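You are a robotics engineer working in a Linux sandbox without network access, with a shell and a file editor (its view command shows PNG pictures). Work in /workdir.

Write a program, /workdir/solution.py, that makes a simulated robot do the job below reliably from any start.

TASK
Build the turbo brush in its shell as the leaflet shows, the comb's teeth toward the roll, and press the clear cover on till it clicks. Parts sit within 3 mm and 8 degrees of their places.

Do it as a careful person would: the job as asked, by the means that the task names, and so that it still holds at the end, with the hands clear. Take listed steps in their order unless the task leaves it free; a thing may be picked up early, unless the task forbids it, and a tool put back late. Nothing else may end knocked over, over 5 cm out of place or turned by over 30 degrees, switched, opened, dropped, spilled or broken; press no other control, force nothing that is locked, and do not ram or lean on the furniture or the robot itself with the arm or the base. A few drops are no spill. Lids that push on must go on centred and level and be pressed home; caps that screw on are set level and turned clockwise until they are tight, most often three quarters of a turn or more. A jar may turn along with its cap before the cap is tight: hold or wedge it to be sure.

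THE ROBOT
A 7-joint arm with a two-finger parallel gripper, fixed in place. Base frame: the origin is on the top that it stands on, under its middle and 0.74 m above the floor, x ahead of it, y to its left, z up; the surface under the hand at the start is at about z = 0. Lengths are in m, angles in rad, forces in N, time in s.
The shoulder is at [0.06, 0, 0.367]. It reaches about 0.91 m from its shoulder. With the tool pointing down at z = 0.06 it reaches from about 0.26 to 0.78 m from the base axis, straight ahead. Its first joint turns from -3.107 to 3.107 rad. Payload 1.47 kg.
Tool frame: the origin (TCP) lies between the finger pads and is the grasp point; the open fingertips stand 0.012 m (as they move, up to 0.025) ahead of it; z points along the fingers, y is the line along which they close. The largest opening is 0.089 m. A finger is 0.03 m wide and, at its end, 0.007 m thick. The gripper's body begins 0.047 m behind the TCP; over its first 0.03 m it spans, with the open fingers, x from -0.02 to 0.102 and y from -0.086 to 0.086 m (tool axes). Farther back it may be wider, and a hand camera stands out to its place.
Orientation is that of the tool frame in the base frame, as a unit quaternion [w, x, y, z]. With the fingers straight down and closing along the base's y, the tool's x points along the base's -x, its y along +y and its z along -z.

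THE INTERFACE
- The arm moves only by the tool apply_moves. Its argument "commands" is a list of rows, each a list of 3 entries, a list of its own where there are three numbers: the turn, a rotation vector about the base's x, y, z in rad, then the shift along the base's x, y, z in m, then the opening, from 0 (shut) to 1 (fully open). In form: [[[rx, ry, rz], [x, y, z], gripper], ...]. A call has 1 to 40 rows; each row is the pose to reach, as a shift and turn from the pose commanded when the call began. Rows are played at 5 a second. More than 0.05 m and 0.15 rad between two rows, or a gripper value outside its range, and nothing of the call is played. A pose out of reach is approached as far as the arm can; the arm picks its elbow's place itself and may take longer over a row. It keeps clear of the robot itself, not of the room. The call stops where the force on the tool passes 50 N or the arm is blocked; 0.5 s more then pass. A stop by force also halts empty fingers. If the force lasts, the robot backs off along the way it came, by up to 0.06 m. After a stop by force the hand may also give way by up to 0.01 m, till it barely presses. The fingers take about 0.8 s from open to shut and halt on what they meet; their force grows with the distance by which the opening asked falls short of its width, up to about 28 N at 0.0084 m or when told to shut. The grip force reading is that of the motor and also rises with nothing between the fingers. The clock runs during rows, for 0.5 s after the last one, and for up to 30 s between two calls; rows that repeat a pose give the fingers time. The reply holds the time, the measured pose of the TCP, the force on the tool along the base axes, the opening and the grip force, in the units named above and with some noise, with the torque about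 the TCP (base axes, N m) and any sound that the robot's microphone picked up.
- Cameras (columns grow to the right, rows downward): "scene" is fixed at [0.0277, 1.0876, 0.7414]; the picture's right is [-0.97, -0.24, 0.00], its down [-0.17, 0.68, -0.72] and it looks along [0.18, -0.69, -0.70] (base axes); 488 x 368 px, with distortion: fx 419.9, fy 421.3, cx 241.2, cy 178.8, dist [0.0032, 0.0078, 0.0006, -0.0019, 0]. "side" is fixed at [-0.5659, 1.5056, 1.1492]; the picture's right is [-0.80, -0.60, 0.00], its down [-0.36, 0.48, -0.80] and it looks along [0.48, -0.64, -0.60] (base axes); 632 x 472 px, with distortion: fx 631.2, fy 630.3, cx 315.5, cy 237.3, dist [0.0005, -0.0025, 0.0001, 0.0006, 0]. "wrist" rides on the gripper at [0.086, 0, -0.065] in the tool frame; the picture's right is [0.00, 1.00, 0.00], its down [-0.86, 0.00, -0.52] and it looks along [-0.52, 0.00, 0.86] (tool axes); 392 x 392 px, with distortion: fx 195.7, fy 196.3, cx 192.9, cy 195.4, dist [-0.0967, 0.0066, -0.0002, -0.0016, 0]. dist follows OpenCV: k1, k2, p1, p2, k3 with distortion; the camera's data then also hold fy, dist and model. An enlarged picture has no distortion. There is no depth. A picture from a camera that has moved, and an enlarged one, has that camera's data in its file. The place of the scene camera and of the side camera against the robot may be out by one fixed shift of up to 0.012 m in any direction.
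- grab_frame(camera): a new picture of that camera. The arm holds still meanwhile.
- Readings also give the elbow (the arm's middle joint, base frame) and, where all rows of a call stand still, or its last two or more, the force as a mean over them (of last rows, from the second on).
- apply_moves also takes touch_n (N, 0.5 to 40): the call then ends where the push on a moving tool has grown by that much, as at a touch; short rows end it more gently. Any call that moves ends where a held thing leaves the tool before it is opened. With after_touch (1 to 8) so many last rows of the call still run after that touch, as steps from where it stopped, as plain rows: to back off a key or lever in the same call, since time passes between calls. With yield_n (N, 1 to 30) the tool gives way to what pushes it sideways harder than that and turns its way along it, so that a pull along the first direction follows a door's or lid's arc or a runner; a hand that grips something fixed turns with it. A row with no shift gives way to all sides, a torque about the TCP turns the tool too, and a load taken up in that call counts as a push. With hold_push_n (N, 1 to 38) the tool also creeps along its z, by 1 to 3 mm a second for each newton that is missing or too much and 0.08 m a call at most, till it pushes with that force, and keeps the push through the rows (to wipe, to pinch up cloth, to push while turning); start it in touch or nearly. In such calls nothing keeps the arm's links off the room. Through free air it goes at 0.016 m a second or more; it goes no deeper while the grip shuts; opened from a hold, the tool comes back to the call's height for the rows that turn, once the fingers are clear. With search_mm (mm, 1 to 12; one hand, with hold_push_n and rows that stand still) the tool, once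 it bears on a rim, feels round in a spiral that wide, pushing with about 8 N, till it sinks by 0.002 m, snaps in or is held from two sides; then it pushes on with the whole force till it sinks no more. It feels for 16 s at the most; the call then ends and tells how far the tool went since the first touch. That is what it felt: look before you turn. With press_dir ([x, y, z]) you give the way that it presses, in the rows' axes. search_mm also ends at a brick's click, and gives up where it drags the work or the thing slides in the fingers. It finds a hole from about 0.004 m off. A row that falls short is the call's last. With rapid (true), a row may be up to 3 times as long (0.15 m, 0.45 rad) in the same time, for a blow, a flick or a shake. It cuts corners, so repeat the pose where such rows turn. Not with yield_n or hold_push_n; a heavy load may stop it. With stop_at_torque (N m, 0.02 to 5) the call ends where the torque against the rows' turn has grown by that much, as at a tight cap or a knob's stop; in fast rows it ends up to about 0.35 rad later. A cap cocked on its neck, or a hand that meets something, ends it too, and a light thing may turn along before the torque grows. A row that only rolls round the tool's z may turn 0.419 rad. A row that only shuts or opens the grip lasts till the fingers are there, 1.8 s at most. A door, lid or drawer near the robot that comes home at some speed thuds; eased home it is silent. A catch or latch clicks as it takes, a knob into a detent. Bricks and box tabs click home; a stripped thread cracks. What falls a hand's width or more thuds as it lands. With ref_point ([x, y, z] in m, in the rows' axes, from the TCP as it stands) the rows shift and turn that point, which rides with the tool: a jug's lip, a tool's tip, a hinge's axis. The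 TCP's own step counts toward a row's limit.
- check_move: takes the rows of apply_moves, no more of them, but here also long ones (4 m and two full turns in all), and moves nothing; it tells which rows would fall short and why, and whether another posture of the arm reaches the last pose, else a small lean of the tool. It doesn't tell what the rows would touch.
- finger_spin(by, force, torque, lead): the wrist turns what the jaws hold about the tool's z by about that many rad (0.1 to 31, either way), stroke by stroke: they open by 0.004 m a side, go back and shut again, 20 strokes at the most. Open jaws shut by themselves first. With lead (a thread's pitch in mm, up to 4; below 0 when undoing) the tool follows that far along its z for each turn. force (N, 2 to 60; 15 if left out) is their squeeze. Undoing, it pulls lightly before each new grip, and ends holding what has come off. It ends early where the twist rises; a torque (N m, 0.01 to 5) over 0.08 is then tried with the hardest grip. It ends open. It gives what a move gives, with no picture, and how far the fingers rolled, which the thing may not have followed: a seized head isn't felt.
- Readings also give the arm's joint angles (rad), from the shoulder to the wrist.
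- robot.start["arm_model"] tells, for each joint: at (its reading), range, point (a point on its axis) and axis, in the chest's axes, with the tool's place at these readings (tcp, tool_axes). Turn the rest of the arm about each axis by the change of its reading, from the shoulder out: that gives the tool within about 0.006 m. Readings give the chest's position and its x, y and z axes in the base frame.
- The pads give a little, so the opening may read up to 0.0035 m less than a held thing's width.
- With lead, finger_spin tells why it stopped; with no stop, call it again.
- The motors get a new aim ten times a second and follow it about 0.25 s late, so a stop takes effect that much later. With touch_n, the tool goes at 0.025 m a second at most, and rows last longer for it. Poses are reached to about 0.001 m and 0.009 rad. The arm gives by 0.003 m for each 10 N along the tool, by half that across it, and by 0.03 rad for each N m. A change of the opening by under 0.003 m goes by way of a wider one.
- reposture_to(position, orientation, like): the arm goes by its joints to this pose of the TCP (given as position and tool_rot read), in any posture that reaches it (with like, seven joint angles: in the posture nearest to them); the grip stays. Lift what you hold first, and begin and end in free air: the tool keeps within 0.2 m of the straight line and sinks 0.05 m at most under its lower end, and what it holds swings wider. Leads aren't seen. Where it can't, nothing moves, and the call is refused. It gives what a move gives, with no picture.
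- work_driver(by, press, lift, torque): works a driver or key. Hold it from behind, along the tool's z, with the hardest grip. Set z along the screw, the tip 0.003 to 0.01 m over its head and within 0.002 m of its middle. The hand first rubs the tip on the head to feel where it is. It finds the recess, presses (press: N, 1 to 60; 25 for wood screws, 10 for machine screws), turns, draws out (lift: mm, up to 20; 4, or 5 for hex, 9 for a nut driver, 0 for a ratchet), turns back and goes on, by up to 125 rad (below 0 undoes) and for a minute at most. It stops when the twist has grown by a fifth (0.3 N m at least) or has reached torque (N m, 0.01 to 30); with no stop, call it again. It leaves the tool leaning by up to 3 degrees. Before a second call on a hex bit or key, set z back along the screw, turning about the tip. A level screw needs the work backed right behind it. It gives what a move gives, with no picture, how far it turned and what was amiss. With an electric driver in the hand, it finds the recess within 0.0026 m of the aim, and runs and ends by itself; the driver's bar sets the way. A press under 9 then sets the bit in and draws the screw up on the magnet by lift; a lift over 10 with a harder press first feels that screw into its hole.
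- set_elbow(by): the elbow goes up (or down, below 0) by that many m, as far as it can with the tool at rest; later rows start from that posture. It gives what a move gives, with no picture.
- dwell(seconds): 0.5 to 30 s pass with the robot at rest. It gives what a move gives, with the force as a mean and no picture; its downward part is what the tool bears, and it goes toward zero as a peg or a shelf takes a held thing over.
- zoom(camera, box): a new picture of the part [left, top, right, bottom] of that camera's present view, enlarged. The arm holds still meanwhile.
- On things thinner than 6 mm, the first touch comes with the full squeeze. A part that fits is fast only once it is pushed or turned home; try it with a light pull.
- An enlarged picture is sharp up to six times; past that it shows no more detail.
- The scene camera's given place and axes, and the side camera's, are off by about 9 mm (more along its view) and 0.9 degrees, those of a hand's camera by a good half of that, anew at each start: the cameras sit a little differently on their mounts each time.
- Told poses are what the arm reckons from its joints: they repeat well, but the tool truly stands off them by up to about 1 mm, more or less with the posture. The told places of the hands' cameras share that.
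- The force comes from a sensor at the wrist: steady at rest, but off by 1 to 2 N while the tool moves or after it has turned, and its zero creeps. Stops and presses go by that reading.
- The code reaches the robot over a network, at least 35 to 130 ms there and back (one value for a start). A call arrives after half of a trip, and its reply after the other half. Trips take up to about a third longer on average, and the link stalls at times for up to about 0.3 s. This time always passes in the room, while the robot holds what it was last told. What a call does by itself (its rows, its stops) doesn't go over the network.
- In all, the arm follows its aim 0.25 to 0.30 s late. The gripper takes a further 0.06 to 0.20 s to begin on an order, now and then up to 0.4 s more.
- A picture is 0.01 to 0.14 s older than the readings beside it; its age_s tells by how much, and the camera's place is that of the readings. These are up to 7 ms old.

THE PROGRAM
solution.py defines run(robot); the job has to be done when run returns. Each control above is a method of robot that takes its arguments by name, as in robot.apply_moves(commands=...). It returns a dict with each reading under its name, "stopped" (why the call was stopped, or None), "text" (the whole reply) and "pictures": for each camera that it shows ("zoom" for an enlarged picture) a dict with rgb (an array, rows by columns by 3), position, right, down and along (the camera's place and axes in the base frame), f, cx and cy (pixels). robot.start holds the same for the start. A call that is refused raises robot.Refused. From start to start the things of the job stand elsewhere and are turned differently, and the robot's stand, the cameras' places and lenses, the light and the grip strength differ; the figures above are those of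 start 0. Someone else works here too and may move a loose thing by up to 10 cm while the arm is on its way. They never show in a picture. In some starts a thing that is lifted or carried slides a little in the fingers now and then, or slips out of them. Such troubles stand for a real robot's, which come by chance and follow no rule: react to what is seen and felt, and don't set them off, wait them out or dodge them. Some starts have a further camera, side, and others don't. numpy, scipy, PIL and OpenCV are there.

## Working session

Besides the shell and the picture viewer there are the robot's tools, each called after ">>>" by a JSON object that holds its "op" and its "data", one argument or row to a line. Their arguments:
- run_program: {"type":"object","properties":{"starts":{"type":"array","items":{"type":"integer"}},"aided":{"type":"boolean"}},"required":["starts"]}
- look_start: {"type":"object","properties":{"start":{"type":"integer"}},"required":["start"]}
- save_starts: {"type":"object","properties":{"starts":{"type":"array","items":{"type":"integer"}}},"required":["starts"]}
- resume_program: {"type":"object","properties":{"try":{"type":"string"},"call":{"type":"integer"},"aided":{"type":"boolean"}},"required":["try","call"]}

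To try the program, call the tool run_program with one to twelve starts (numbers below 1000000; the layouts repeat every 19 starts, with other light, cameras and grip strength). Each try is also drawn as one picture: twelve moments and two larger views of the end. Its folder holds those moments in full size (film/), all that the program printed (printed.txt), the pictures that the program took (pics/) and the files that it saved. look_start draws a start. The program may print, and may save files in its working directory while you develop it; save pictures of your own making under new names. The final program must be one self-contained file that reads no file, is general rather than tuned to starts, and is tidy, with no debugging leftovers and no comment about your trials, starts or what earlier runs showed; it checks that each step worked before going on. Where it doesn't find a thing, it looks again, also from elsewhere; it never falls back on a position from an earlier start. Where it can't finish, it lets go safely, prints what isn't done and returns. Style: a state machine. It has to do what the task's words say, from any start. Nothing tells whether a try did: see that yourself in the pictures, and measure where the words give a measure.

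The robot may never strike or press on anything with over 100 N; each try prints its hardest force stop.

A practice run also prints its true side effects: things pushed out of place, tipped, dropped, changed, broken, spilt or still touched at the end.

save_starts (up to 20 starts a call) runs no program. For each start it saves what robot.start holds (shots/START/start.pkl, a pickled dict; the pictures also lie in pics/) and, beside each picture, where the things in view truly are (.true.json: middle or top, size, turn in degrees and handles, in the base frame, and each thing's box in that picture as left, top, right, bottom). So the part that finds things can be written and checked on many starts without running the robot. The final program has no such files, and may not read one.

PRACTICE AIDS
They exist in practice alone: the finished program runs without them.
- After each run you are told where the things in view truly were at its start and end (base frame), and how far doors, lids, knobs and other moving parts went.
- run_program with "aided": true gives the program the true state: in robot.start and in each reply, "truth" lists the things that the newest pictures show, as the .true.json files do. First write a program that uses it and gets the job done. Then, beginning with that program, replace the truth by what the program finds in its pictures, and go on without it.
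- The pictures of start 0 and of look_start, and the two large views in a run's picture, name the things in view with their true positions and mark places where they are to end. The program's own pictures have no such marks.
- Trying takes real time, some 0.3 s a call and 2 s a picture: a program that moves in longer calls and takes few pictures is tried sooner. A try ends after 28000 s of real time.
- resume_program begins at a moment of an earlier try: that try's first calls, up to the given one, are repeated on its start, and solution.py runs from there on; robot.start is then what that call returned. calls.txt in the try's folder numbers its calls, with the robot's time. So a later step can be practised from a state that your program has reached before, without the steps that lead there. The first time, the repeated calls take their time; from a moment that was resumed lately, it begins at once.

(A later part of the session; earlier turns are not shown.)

```bash
cd /workdir/dev; for f in dbg.py replay.py t_plan.py devlib.py sub.py lg.sh ov.py; do echo "#### $f"; cat $f; done; ls /workdir /workdir/runs 2>/dev/null | head -80
```

```text
#### dbg.py


# ------------------------------------------------------------------ dev only
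import time as _time, pickle as _pickle, traceback as _tb
np.set_printoptions(suppress=True, precision=2, linewidth=220)
_J = [None]; _PANS = [None]; _N = [0]; _T0 = _time.time()
def _rel(pose):
    sh = _J[0].scene.shell
    p = pose if sh is None else inverse(sh.pose) @ pose
    return untwist(p) * [1, 1, 1, 57.3, 57.3, 57.3]
def _log(*a): print(f'[{_N[0]} t{_J[0].arm.reading["time"]:.0f} r{_time.time()-_T0:.0f}]', *a, flush=True)
class _Robot:
    def __init__(s, r): s._r = r; s.start = r.start; s.Refused = r.Refused; s.truth = None
    def __getattr__(s, name):
        f = getattr(s._r, name)
        def g(**k):
            _N[0] += 1
            r = f(**k)
            if 'truth' in r: s.truth = r['truth']
            if name in ('apply_moves', 'reposture_to') and _J[0] and (VERBOSE or r['stopped'] or 'heard' in r['text']):
                sh = _J[0].scene.shell; P = np.eye(4) if sh is None else inverse(sh.pose)
                _log('   ', name[:5], {a: b for a, b in k.items() if a not in ('commands', 'position', 'orientation', 'like', 'press_dir')}, carry(P, 1e3 * np.array(r['position'])), 'F', P[:3, :3] @ r['force'], 'T', P[:3, :3] @ r['wrist_torque'], round(r['finger_gap'] * 1e3, 1), (r['stopped'] or '')[:70], [l for l in r['text'].splitlines() if l.startswith('heard')] or '')
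            return r
        return g
VERBOSE = False
def _wrap_state(name):
    f = getattr(Job, name)
    def g(self):
        global VERBOSE
        VERBOSE = name in _VERB
        if name in ('look', 'survey'): _pickle.dump(_snapshot(self), open(f'job{_N[0]}.pkl', 'wb'))
        p = self.part
        r = f(self)
        extra = ''
        if name == 'calibrate': extra = f'shell {untwist(self.scene.shell.pose)*[1,1,1,57.3,57.3,57.3]} err {untwist(self.arm.optics.error)*[1,1,1,1e3,1e3,1e3]}'
        if name == 'survey': extra = ' '.join(f'{q.name[-5:]} {_rel(q.body.pose)[:3].round() if q.body else None}' for q in self.scene.parts if not q.seated) + f' boards {[_rel(b.pose)[:2].round() for b in self.scene.boards]}'
        if name == 'look' and p.body: extra = f'{_rel(p.body.pose)} off seat {np.round(p.model.apart(p.body.pose, self.scene.seat(p)), 1)}'
        if name == 'review': extra = ' '.join(str(np.round(q.model.apart(q.body.pose, self.scene.seat(q)), 1)) for q in self.scene.parts[:-1])
        if name == 'plan' and self.move: m = self.move; extra = f'cost {m.cost:.1f} w {m.grip.width} seat {self.to_seat} grip {untwist(m.grip.pose)[:3]} lean {np.degrees(np.arccos(-m.pick.tool[2,2])):.0f} {np.degrees(np.arccos(-m.site.stance(m.grip).tool[2,2])):.0f}'
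        _log(name.upper(), p.name[-12:] if p else '', extra, _S[:] or '', '->', r.name); _S.clear()
        return r
    setattr(Job, name, g)
_VERB = ('set_down', 'press'); _S = []
def _snapshot(j):
    return dict(pans=_PANS[0], mount=j.arm.mount, err=j.arm.optics.error, table=j.arm.optics.table, shell=j.scene.shell.pose, large=[b.pose for b in j.scene.large], boards=[(b.model is COMB_BOARD, b.pose) for b in j.scene.boards], parts=[(p.seated, p.body and p.body.pose) for p in j.scene.parts])
for _s in State:
    if _s is not State.DONE: _wrap_state(_s.name.lower())
_K = [0]
def _overlay(tag, view, bodies, others=()):
    k = 2 if view.size[0] < 600 else 1
    im = cv2.resize((255 * (view.image[..., ::-1] / 255) ** 0.7).astype(np.uint8), None, fx=k, fy=k, interpolation=cv2.INTER_CUBIC)
    for n, b in enumerate(bodies):
        for u, v in (view.edges_of(b, [o for o in [*bodies, *others] if o is not b])[1] + 0.5) * k - 0.5:
            cv2.circle(im, (int(u * 16), int(v * 16)), 14, [(0, 0, 255), (0, 255, 0), (255, 0, 255), (0, 255, 255), (255, 255, 0)][n % 5], -1, cv2.LINE_AA, 4)
    _K[0] += 1; cv2.imwrite(f'o{_N[0]:03d}_{_K[0]}_{tag}.jpg', im)
_like = likeness; _depth = [0]
def _top(f, tag):
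    def g(*a, **k):
        _depth[0] += 1
        try: r = f(*a, **k)
        finally: _depth[0] -= 1
        if not _depth[0]:
            body, sc, views = (r[0], r[1], a[2]) if tag == 'search' else (a[0], r, a[1])
            _S.append(f'{tag[:3]} {sc:.2f}')
            if body and views[0].size[0] < 600:
                for v in views: _overlay(tag, v, [body])
        return r
    return g
likeness, search = _top(likeness, 'like'), _top(search, 'search')
_lih = Job.look_in_hand
def _lih2(self):
    before = self.part.body.pose; _last = []
    po = self.arm.picture_of
    self.arm.picture_of = lambda *a: (_last.append(po(*a)), _last[-1])[1]
    try: return _lih(self)
    finally:
        del self.arm.picture_of
        b = self.part.body
        _S.append(f'hand {_es(b, _last, self.scene.others()):.2f} {(untwist(inverse(PADS) @ b.pose @ inverse(before) @ PADS) * [1,1,1,57.3,57.3,57.3]).round(1)}')
        _overlay('hand', _last[0], [b], self.scene.others())
_es = edge_support
def _es2(body, views, others=()):
    r = _es(body, views, others)
    import sys
    if sys._getframe(1).f_code.co_name == 'pick': _S.append(f'edge {r:.2f}'); _overlay('pick', views[0], [body], others)
    return r
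edge_support = _es2
Job.look_in_hand = _lih2
_fst = Scene.find_small_things
def _fst2(self):
    _fst(self)
    import os
    _PANS[0] = f'/workdir/dev/pans/{os.getpid()}_{int(_time.time())}.pkl'
    _pickle.dump([(v.told, v.focal, v.middle, v.image.astype(np.uint8), v.tool) for v in self.panoramas], open(_PANS[0], 'wb'))
    for v in self.panoramas: _overlay('survey', v, self.small() + self.large[1:2])
Scene.find_small_things = _fst2
RESUME = None
def run(robot):
    import os
    r = _Robot(robot)
    if RESUME:
        import glob
        d = glob.glob(f'/workdir/runs/{RESUME[0]}*')[0]; n = int(d.split('start')[-1])
        r.start = _pickle.load(open(d + '/start.pkl', 'rb'))
    else:
        _pickle.dump({k: robot.start[k] for k in ('arm_model', 'chest position')}, open('start.pkl', 'wb'))
    j = Job(r); _J[0] = j
    if RESUME:
        z = _pickle.load(open(f'{d}/job{RESUME[1]}.pkl', 'rb')); sc = j.scene; _N[0] += RESUME[1]
        _pickle.dump(r.start, open('start.pkl', 'wb'))
        j.arm.optics.error, j.arm.optics.table, j.arm.mount = z['err'], z['table'], z['mount']; j.arm.opening = j.arm.gap
        sc.shell = Body(SHELL_ON_BOARD, z['shell']); sc.large = [Body(m, p) for m, p in zip((STAND, LEAFLET, WALL), z['large'])]
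        sc.boards = [Body(COMB_BOARD if c else AXLE_BOARD, p) for c, p in z['boards']]
        for q, (st, pose) in zip(sc.parts, z['parts']): q.seated, q.body = st, None if pose is None else Body(q.model, pose)
        for told, focal, middle, rgb, tool in _pickle.load(open(z['pans'], 'rb')):
            v = View(dict(rgb=rgb, f=focal, cx=middle[0], cy=middle[1], position=told[:3, 3] / 1e3, right=told[:3, 0], down=told[:3, 1], along=told[:3, 2]), j.arm.optics, tool, Body(hand_model(89), np.eye(4), True))
            sc.panoramas.append(v)
        _PANS[0] = z['pans']
        j.find_shell = lambda: State[RESUME[2]] if len(RESUME) > 2 else State.LOOK
    j.run()
#### replay.py
from devlib import *
import re
class Replay:
    def __init__(s,name):
        s.d=glob.glob(f'/workdir/runs/{name}*')[0]; s.n=int(s.d.split('start')[-1])
        calls=[int(l.split()[0]) for l in open(s.d+'/calls.txt') if 'zoom' in l]
        files=sorted(glob.glob(s.d+'/pics/*zoom.png'),key=lambda f:int(f.split('/')[-1].split('_')[0]))
        s.files=dict(zip(calls[-len(files):],files)); s.jobs=sorted(int(f.split('job')[-1][:-4]) for f in glob.glob(s.d+'/job*.pkl'))
        s.log=open(s.d+'/printed.txt').read().splitlines()
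    def scene(s,call):
        z=pickle.load(open(f'{s.d}/job{max(j for j in s.jobs if j<=call)}.pkl','rb')); arm=fakearm(s.n%19); sc=Scene(arm)
        arm.optics.error,arm.optics.table,arm.mount=z['err'],z['table'],z['mount']
        sc.shell=Body(SHELL_ON_BOARD,z['shell']); sc.large=[Body(m,p) for m,p in zip((STAND,LEAFLET,WALL),z['large'])]
        sc.boards=[Body(COMB_BOARD if c else AXLE_BOARD,p) for c,p in z['boards']]
        for q,(st,pose) in zip(sc.parts,z['parts']): q.seated,q.body=st,None if pose is None else Body(q.model,pose)
        if z['pans']:
          for told,focal,middle,rgb,tool in pickle.load(open(z['pans'],'rb')):
            sc.panoramas.append(View(dict(rgb=rgb,f=focal,cx=middle[0],cy=middle[1],position=told[:3,3]/1e3,right=told[:3,0],down=told[:3,1],along=told[:3,2]),arm.optics,tool,Body(hand_model(89),np.eye(4),True)))
        s.arm=arm; return sc
    def view(s,call,gap=40):
        f=s.files[call]; j=json.load(open(f[:-4]+'.json')); j['rgb']=cv2.imread(f)[...,::-1].copy()
        return View(j,s.arm.optics,told_camera(j)@inverse(s.arm.mount),Body(hand_model(gap),np.eye(4),True))
    def looks(s,word):
        for l in s.log:
            m=re.match(r'\[(\d+) .*?\] LOOK '+word+r' \[([^\]]*)\]',l)
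            if m:
                c=int(m.group(1)); j=max([j for j in s.jobs if j<c]); sc=s.scene(j)
                vs=[s.view(k) for k in s.files if j<k<=c]
                if vs: yield c,sc,vs,sc.shell.pose@twist(np.array(m.group(2).split(),float)/[1,1,1,57.3,57.3,57.3])
#### t_plan.py
from devlib import *
KEY={'first bearing block':'block1','second bearing block':'block2','comb':'comb','brush roll':'roll','gear':'gear','turbine':'turbine','hose neck':'neck','cover':'cover'}
def desc(site,g):
    s=site.stance(g); return f'lean {np.degrees(np.arccos(-s.tool[2,2])):.0f} c{s.cost:.1f} op{(s.opening-g.width)/2:.1f} q5 {s.empty.joints[4]:.1f}'
def stops_for(arm,part,S,small,large):
    g=carry(S,[(x,y,0) for x in range(-340,380,20) for y in range(-260,220,20)]); r=np.hypot(g[:,0]-60,g[:,1])
    room=np.min([b.distance(g+(0,0,5)) for b in small+large]+[large[0].distance(g+(0,0,80))],0)
    ok=(room>part.model.radius+ (25 if part.model.radius<80 else -10))&(r>260)&(r<640); g=g[ok]; c=np.abs(r[ok]-450)/100-np.minimum(room[ok],120)/40
    if not len(g): return []
    p=g[np.argmin(c)]; a=np.degrees(np.arctan2(p[1],p[0]-60))
    return [Site(arm,part,shift(*p)@turn('z',a+y)@rest,small,large) for rest in part.stable for y in range(45,360,90)]
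if __name__=='__main__':
  for n in map(int,sys.argv[1:]):
    W=world(n); arm=fakearm(n); S=W['shell'].pose; large=[W['stand'],W['leaflet'],Body(WALL,S)]; out=f'== {n}\n'
    for part in make_parts()[:int(__import__("os").environ.get("K",8))]:
        k=KEY[part.name]; t0=time.time(); line=f'  {k:8s} r{np.hypot(*(W[k].middle[:2]-(60,0))):.0f}'
        for leg in range(4):
            small=[b for j,b in W.items() if j not in (k,'stand','leaflet')]
            a=Site(arm,part,W[k].pose,small,large); g=Site(arm,part,shift(z=part.release)@S@part.seat,small,large)
            m=next_move(a,g,stops_for(arm,part,S,small,large),[])
            if not m: line+=f' NONE pick {sum(x is not None for x in a.stances.values())} place {sum(x is not None for x in g.stances.values())}'; break
            line+=f' | w{m.grip.width:.0f} g{m.grip.cost:.1f} [{desc(a,m.grip)}] -> {"seat" if m.site is g else "STOP"} [{desc(m.site,m.grip)}]'
            W[k].pose=m.site.pose
            if m.site is g: break
        W[k].pose=S@part.seat; out+=line+f' {time.time()-t0:.1f}s\n'
    print(out,end='',flush=True)
#### devlib.py
import glob,json,pickle,sys,time
for f in sorted(glob.glob('/workdir/dev/src/*.py')): exec(compile(open(f).read(),f,'exec'))
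from mont import mont
np.set_printoptions(suppress=True,precision=2,linewidth=200)
MOUNT=shift(86.3,0,-65); MOUNT[:3,:3]=np.array([[0,1,0],[-0.8559,0,-0.5172],[-0.5172,0,0.8559]]).T
MOUNT[:3,:3]=Rotation.from_matrix(MOUNT[:3,:3]).as_matrix()
def rundir(run): return glob.glob(f'/workdir/runs/{run:03d}_*')[0] if isinstance(run,int) else f'/workdir/runs/{run[0]:03d}_start{run[1]}'
def surveyrun(n): return (15 if n==5 else 16 if n<10 else 17,n)
def zooms(run): return [int(f.split('/')[-1].split('_')[0]) for f in sorted(glob.glob(rundir(run)+'/pics/*zoom.png'))]
def pic(run,i):
    f=glob.glob(f'{rundir(run)}/pics/{i:03d}_*.png')[0]
    j=json.load(open(f[:-4]+'.json')); j['rgb']=cv2.imread(f)[...,::-1].copy(); return j
def optics(err):
    if isinstance(err,Optics): return err
    o=Optics(); o.error=err; return o
def mkview(run,i,err,hand=None):
    p=pic(run,i); v=View(p,optics(err),told_camera(p)@inverse(MOUNT),hand); v.i=i; return v
def draw(view,bodies,others=(),k=2,gamma=0.6,col=None):
    im=(255*(view.image[...,::-1]/255)**gamma).astype(np.uint8); im=cv2.resize(im,None,fx=k,fy=k,interpolation=cv2.INTER_CUBIC)
    for n,b in enumerate(bodies):
        _,px,_,_=view.edges_of(b,[o for o in [*bodies,*others] if o is not b])
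        for u,v in (px+0.5)*k-0.5: cv2.circle(im,(int(round(u*16)),int(round(v*16))),12,col or [(0,0,255),(0,255,0),(255,0,255),(0,255,255),(255,255,0)][n%5],-1,cv2.LINE_AA,4)
    return im
def fit_shape(fn,P,step,sets,fixed=(),iters=(1.0,0.7,0.5,0.4,0.3),sig=1.0,free_cam=False,verbose=True):
    """sets: list of (pose, held, views, others). fits the parameters P and the poses"""
    P=dict(P); names=[k for k in P if k not in fixed]; poses=[s[0].copy() for s in sets]; P0=dict(P)
    errs=[]
    for s in sets:
        if not any(s[2][0].camera_error is e for e in errs): errs.append(s[2][0].camera_error)
    for width in iters:
        m=Model(step,**fn(**P)); V=m.corners
        dV=np.stack([(np.vstack([s for ss in fn(**{**P,k:P[k]+0.01}).values() for s in ss])-V)/0.01 for k in names],-1)
        # express each edge point by two corners of one solid
        E=m.edges; D=np.zeros((len(E),3,len(names))); done=np.zeros(len(E),bool); o=0
        for s in m.solids:
            rel=s[None]-E[:,None,0]; t=(rel*E[:,None,1]).sum(2); on=np.linalg.norm(rel-t[...,None]*E[:,None,1],axis=2)<1e-5
            sup=((rel*E[:,None,2]).sum(2).max(1)<1e-3)&((rel*E[:,None,3]).sum(2).max(1)<1e-3)
            ta=np.where(on&(t<0),t,-1e9); tb=np.where(on&(t>0),t,1e9); a=ta.argmax(1); b=tb.argmin(1); ta=ta.max(1); tb=tb.min(1)
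            ok=(ta>-1e8)&(tb<1e8)&~done&sup; w=(tb/(tb-ta))[:,None,None]
            D[ok]=(w*dV[o+a]+(1-w)*dV[o+b])[ok]; done|=ok; o+=len(s)
        from scipy.spatial import cKDTree
        tree=cKDTree(E[:,0]); n=len(names); N=n+6*len(sets)+6*len(errs); rows=[]
        for si,(s,pose) in enumerate(zip(sets,poses)):
            b=Body(m,pose,s[1]); ei=[e is s[2][0].camera_error for e in errs].index(True)
            for v in s[2]:
                t=edge_terms(v,b,list(s[3]),width*1.5)
                if not t: continue
                pts=carry(inverse(b.pose_in(v)),v.edges_of(b,list(s[3]))[0]); idx=tree.query(pts)[1]
                R=np.zeros((len(pts),N)); R[:,:n]=np.einsum('ni,nik->nk',t[0][:,:3],D[idx]); R[:,n+6*si:n+6*si+6]=t[0][:,:6]
                k=n+6*len(sets)+6*ei; R[:,k:k+6]=t[0][:,6:]
                rows.append((R,*t[1:]))
        R,off,cl,blur=(np.concatenate(c) for c in zip(*rows))
        stiff=np.r_[np.full(n,sig**-2),np.tile([.01,.01,.01,30,30,30],len(sets)),np.tile([.05,.05,.05,3e3,3e3,3e3] if free_cam else [1e9]*3+[1e14]*3,len(errs))]
        x=np.zeros(N); tot=np.zeros(N); tot[:n]=[P[k]-P0[k] for k in names]
        for spread in np.geomspace(width/1.5,width/4,8):
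            sg=np.hypot(spread,blur*0.8); M=cl*np.exp(-0.5*((off-(R@x)[:,None])/sg[:,None])**2); M*=(step/8/sg**2/(M.sum(1)+0.25))[:,None]
            H=(R.T*M.sum(1))@R+np.diag(stiff); x=np.linalg.solve(H,R.T@(M*off).sum(1)-stiff*tot)
        for k,d in zip(names,x): P[k]+=d
        poses=[p@twist(x[n+6*i:n+6*i+6]) for i,p in enumerate(poses)]
        for i,e in enumerate(errs): e[:]=e@twist(x[n+6*len(sets)+6*i:][:6])
    sd=np.sqrt(np.diag(np.linalg.inv(H)))
    if verbose: print(', '.join(f'{k}={P[k]:.2f}(±{s:.2f},{P[k]-P0[k]:+.1f})' for k,s in zip(names,sd)))
    return P,poses
def truth(n):
    T={}
    for cam in ('scene','side','wrist'):
        for t in json.load(open(f'/workdir/shots/{n%19}/pics/000_{cam}.true.json'))['things']: T[(t['name'],tuple(t['centre']))]=t
    return list(T.values())
def start(n): return pickle.load(open(f'/workdir/shots/{n}/start.pkl','rb'))
def startview(n,cam):
    p=dict(start(n)['pictures'][cam]); K=np.array([[p['f'],0,p['cx']],[0,p['fy'],p['cy']],[0,0,1]]); K2=K.copy(); K2[1,1]=p['f']
    p['rgb']=cv2.undistort(p['rgb'],K,np.array(p['dist'],float),None,K2); return View(p,Optics())
class FakeRobot:
    def __init__(s,n): s.start=start(n)
    def dwell(s,**k): return s.start
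    def grab_frame(s,**k): return s.start
def fakearm(n):
    a=Arm(FakeRobot(n)); a.mount=MOUNT; return a
def survey(n):
    c=pickle.load(open('/workdir/dev/calib.pkl','rb'))[n]; r=surveyrun(n); o=optics(c['err']); z=zooms(r); k=len(z)//6*6; H=Body(hand_model(89),np.eye(4),True)
    P=[stitch([pic(r,i) for i in z[j:j+6]]) for j in range(0,k,6)]+[pic(r,i) for i in z[k:]]
    V=[View(p,o,told_camera(p)@inverse(MOUNT),H) for p in P]
    o.table=pickle.load(open('/workdir/dev/tables.pkl','rb'))[n]
    return V[:k//6],V[k//6:],c['shell']
def tpose(n,name,k=0):
    t=[t for t in truth(n) if t['name']==name]
    if len(t)<=k: return None
    return shift(*np.array(t[k]['centre'])*[1e3,1e3,0])@turn('z',t[k]['yaw'])
def best_views(V,pts,k=4):
    sc=[v.sees(pts,[]).mean()+0.01*v.focal/np.mean(v.project(pts)[1]) for v in V]
    return [V[i] for i in np.argsort(sc)[::-1][:k]]
MODELS={'shell':SHELL,'board':SHELL_BOARD,'stand':STAND,'comb':COMB,'block1':BLOCK,'block2':BLOCK,'roll':ROLL,'turbine':TURBINE,'gear':GEAR,'neck':NECK,'cover':COVER,'comb board':COMB_BOARD,'axle board':AXLE_BOARD,'leaflet':LEAFLET}
def world(n): return {k:Body(MODELS[k],p) for k,p in pickle.load(open('/workdir/dev/poses.pkl','rb'))[n].items()}
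def crop(view,body,others=(),size=300,pad=1.3,dots=True):
    px=view.project(carry(body.pose_in(view),body.model.corners))[0]; c=(px.min(0)+px.max(0))/2; h=np.ptp(px,axis=0).max()*pad/2+4; k=size/(2*h)
    M=np.array([[k,0,-k*(c[0]-h)],[0,k,-k*(c[1]-h)]]); im=cv2.warpAffine((255*(view.image[...,::-1]/255)**.7).astype(np.uint8),M,(size,size),flags=cv2.INTER_CUBIC)
    if dots:
        for u,v in view.edges_of(body,list(others))[1]@M[:,:2].T+M[:,2]: cv2.circle(im,(int(u*16),int(v*16)),12,(0,0,255),-1,cv2.LINE_AA,4)
    return im
SHOW={'table':(200,140,60),'clear':(255,170,255),'dark':(60,60,60),'grey':(255,0,0),'white':(255,255,255),'wood':(90,140,180),'brass':(0,255,255),'orange':(0,120,255),'red':(0,0,255),'purple':(200,0,130),'green':(0,170,0)}
def classes(v,mask=None):
    im=sum(v.colours[k][...,None].astype(np.float32)/255*np.float32(c) for k,c in SHOW.items())
    if mask is not None: im*=0.5+0.5*mask[...,None]
    return im.astype(np.uint8)
#### sub.py
def sub(f,a,b):
    f='/workdir/dev/'+f; s=open(f).read(); assert s.count(a)==1,(f,a[:60],s.count(a)); open(f,'w').write(s.replace(a,b))
def between(f,a,z,b):
    """replace from the start of a up to (not including) z"""
    f='/workdir/dev/'+f; s=open(f).read(); assert s.count(a)==1,(f,a,s.count(a)); i=s.index(a); j=s.index(z,i) if z else len(s); open(f,'w').write(s[:i]+b+s[j:])
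#### lg.sh
#!/bin/bash
# lg.sh run from to
sed -E "s/('lik [0-9.]+', ){4,}/.. /g; s/stopped in row ([0-9]+): the force on the tool changed.*/TOUCH \1/; s/ +/ /g; s/'//g" /workdir/runs/$1*/printed.txt | awk -v a=${2:-0} -v b=${3:-99999} '{if (match($0,/^\[[0-9]+/)) n=substr($0,2,RLENGTH-1)+0; if (n>=a && n<=b) print}' | cut -c1-${W:-230}
#### ov.py
import sys,glob
sys.path.insert(0,'/workdir/dev')
from mont import mont
d=glob.glob(f'/workdir/runs/{sys.argv[1]}*')[0]; fs=[]
for a in sys.argv[2].split(','):
    x,y=(a.split('-')*2)[:2]
    fs+=[f for f in sorted(glob.glob(d+'/o*.jpg'),key=lambda f:int(f.split('/')[-1].split('_')[1])) if int(x)<=int(f.split('/')[-1][1:].split('_')[0])<=int(y)]
mont(fs[:24],'/workdir/pics/m1.png',int(sys.argv[3]) if len(sys.argv)>3 else 4,int(sys.argv[4]) if len(sys.argv)>4 else 392); print(len(fs))
/workdir:
dev
pics
runs
shots
solution.py
start0

/workdir/runs:
002_start10
003_start10
004_start18
005_start18
006_start18
007_start10
008_start10
009_start10
010_start10
011_start10
012_start10
013_start10
014_start10
015_start5
016_start0
016_start1
016_start2
016_start3
016_start4
016_start6
016_start7
016_start8
016_start9
017_start10
017_start11
017_start12
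017_start13
017_start14
017_start15
017_start16
017_start17
017_start18
018_start10
019_start10
020_start10
021_start10
022_start10
022_start3
023_start10
023_start14
023_start3
023_start7
024_start0
024_start1
024_start12
024_start17
024_start5
024_start9
025_start5
```

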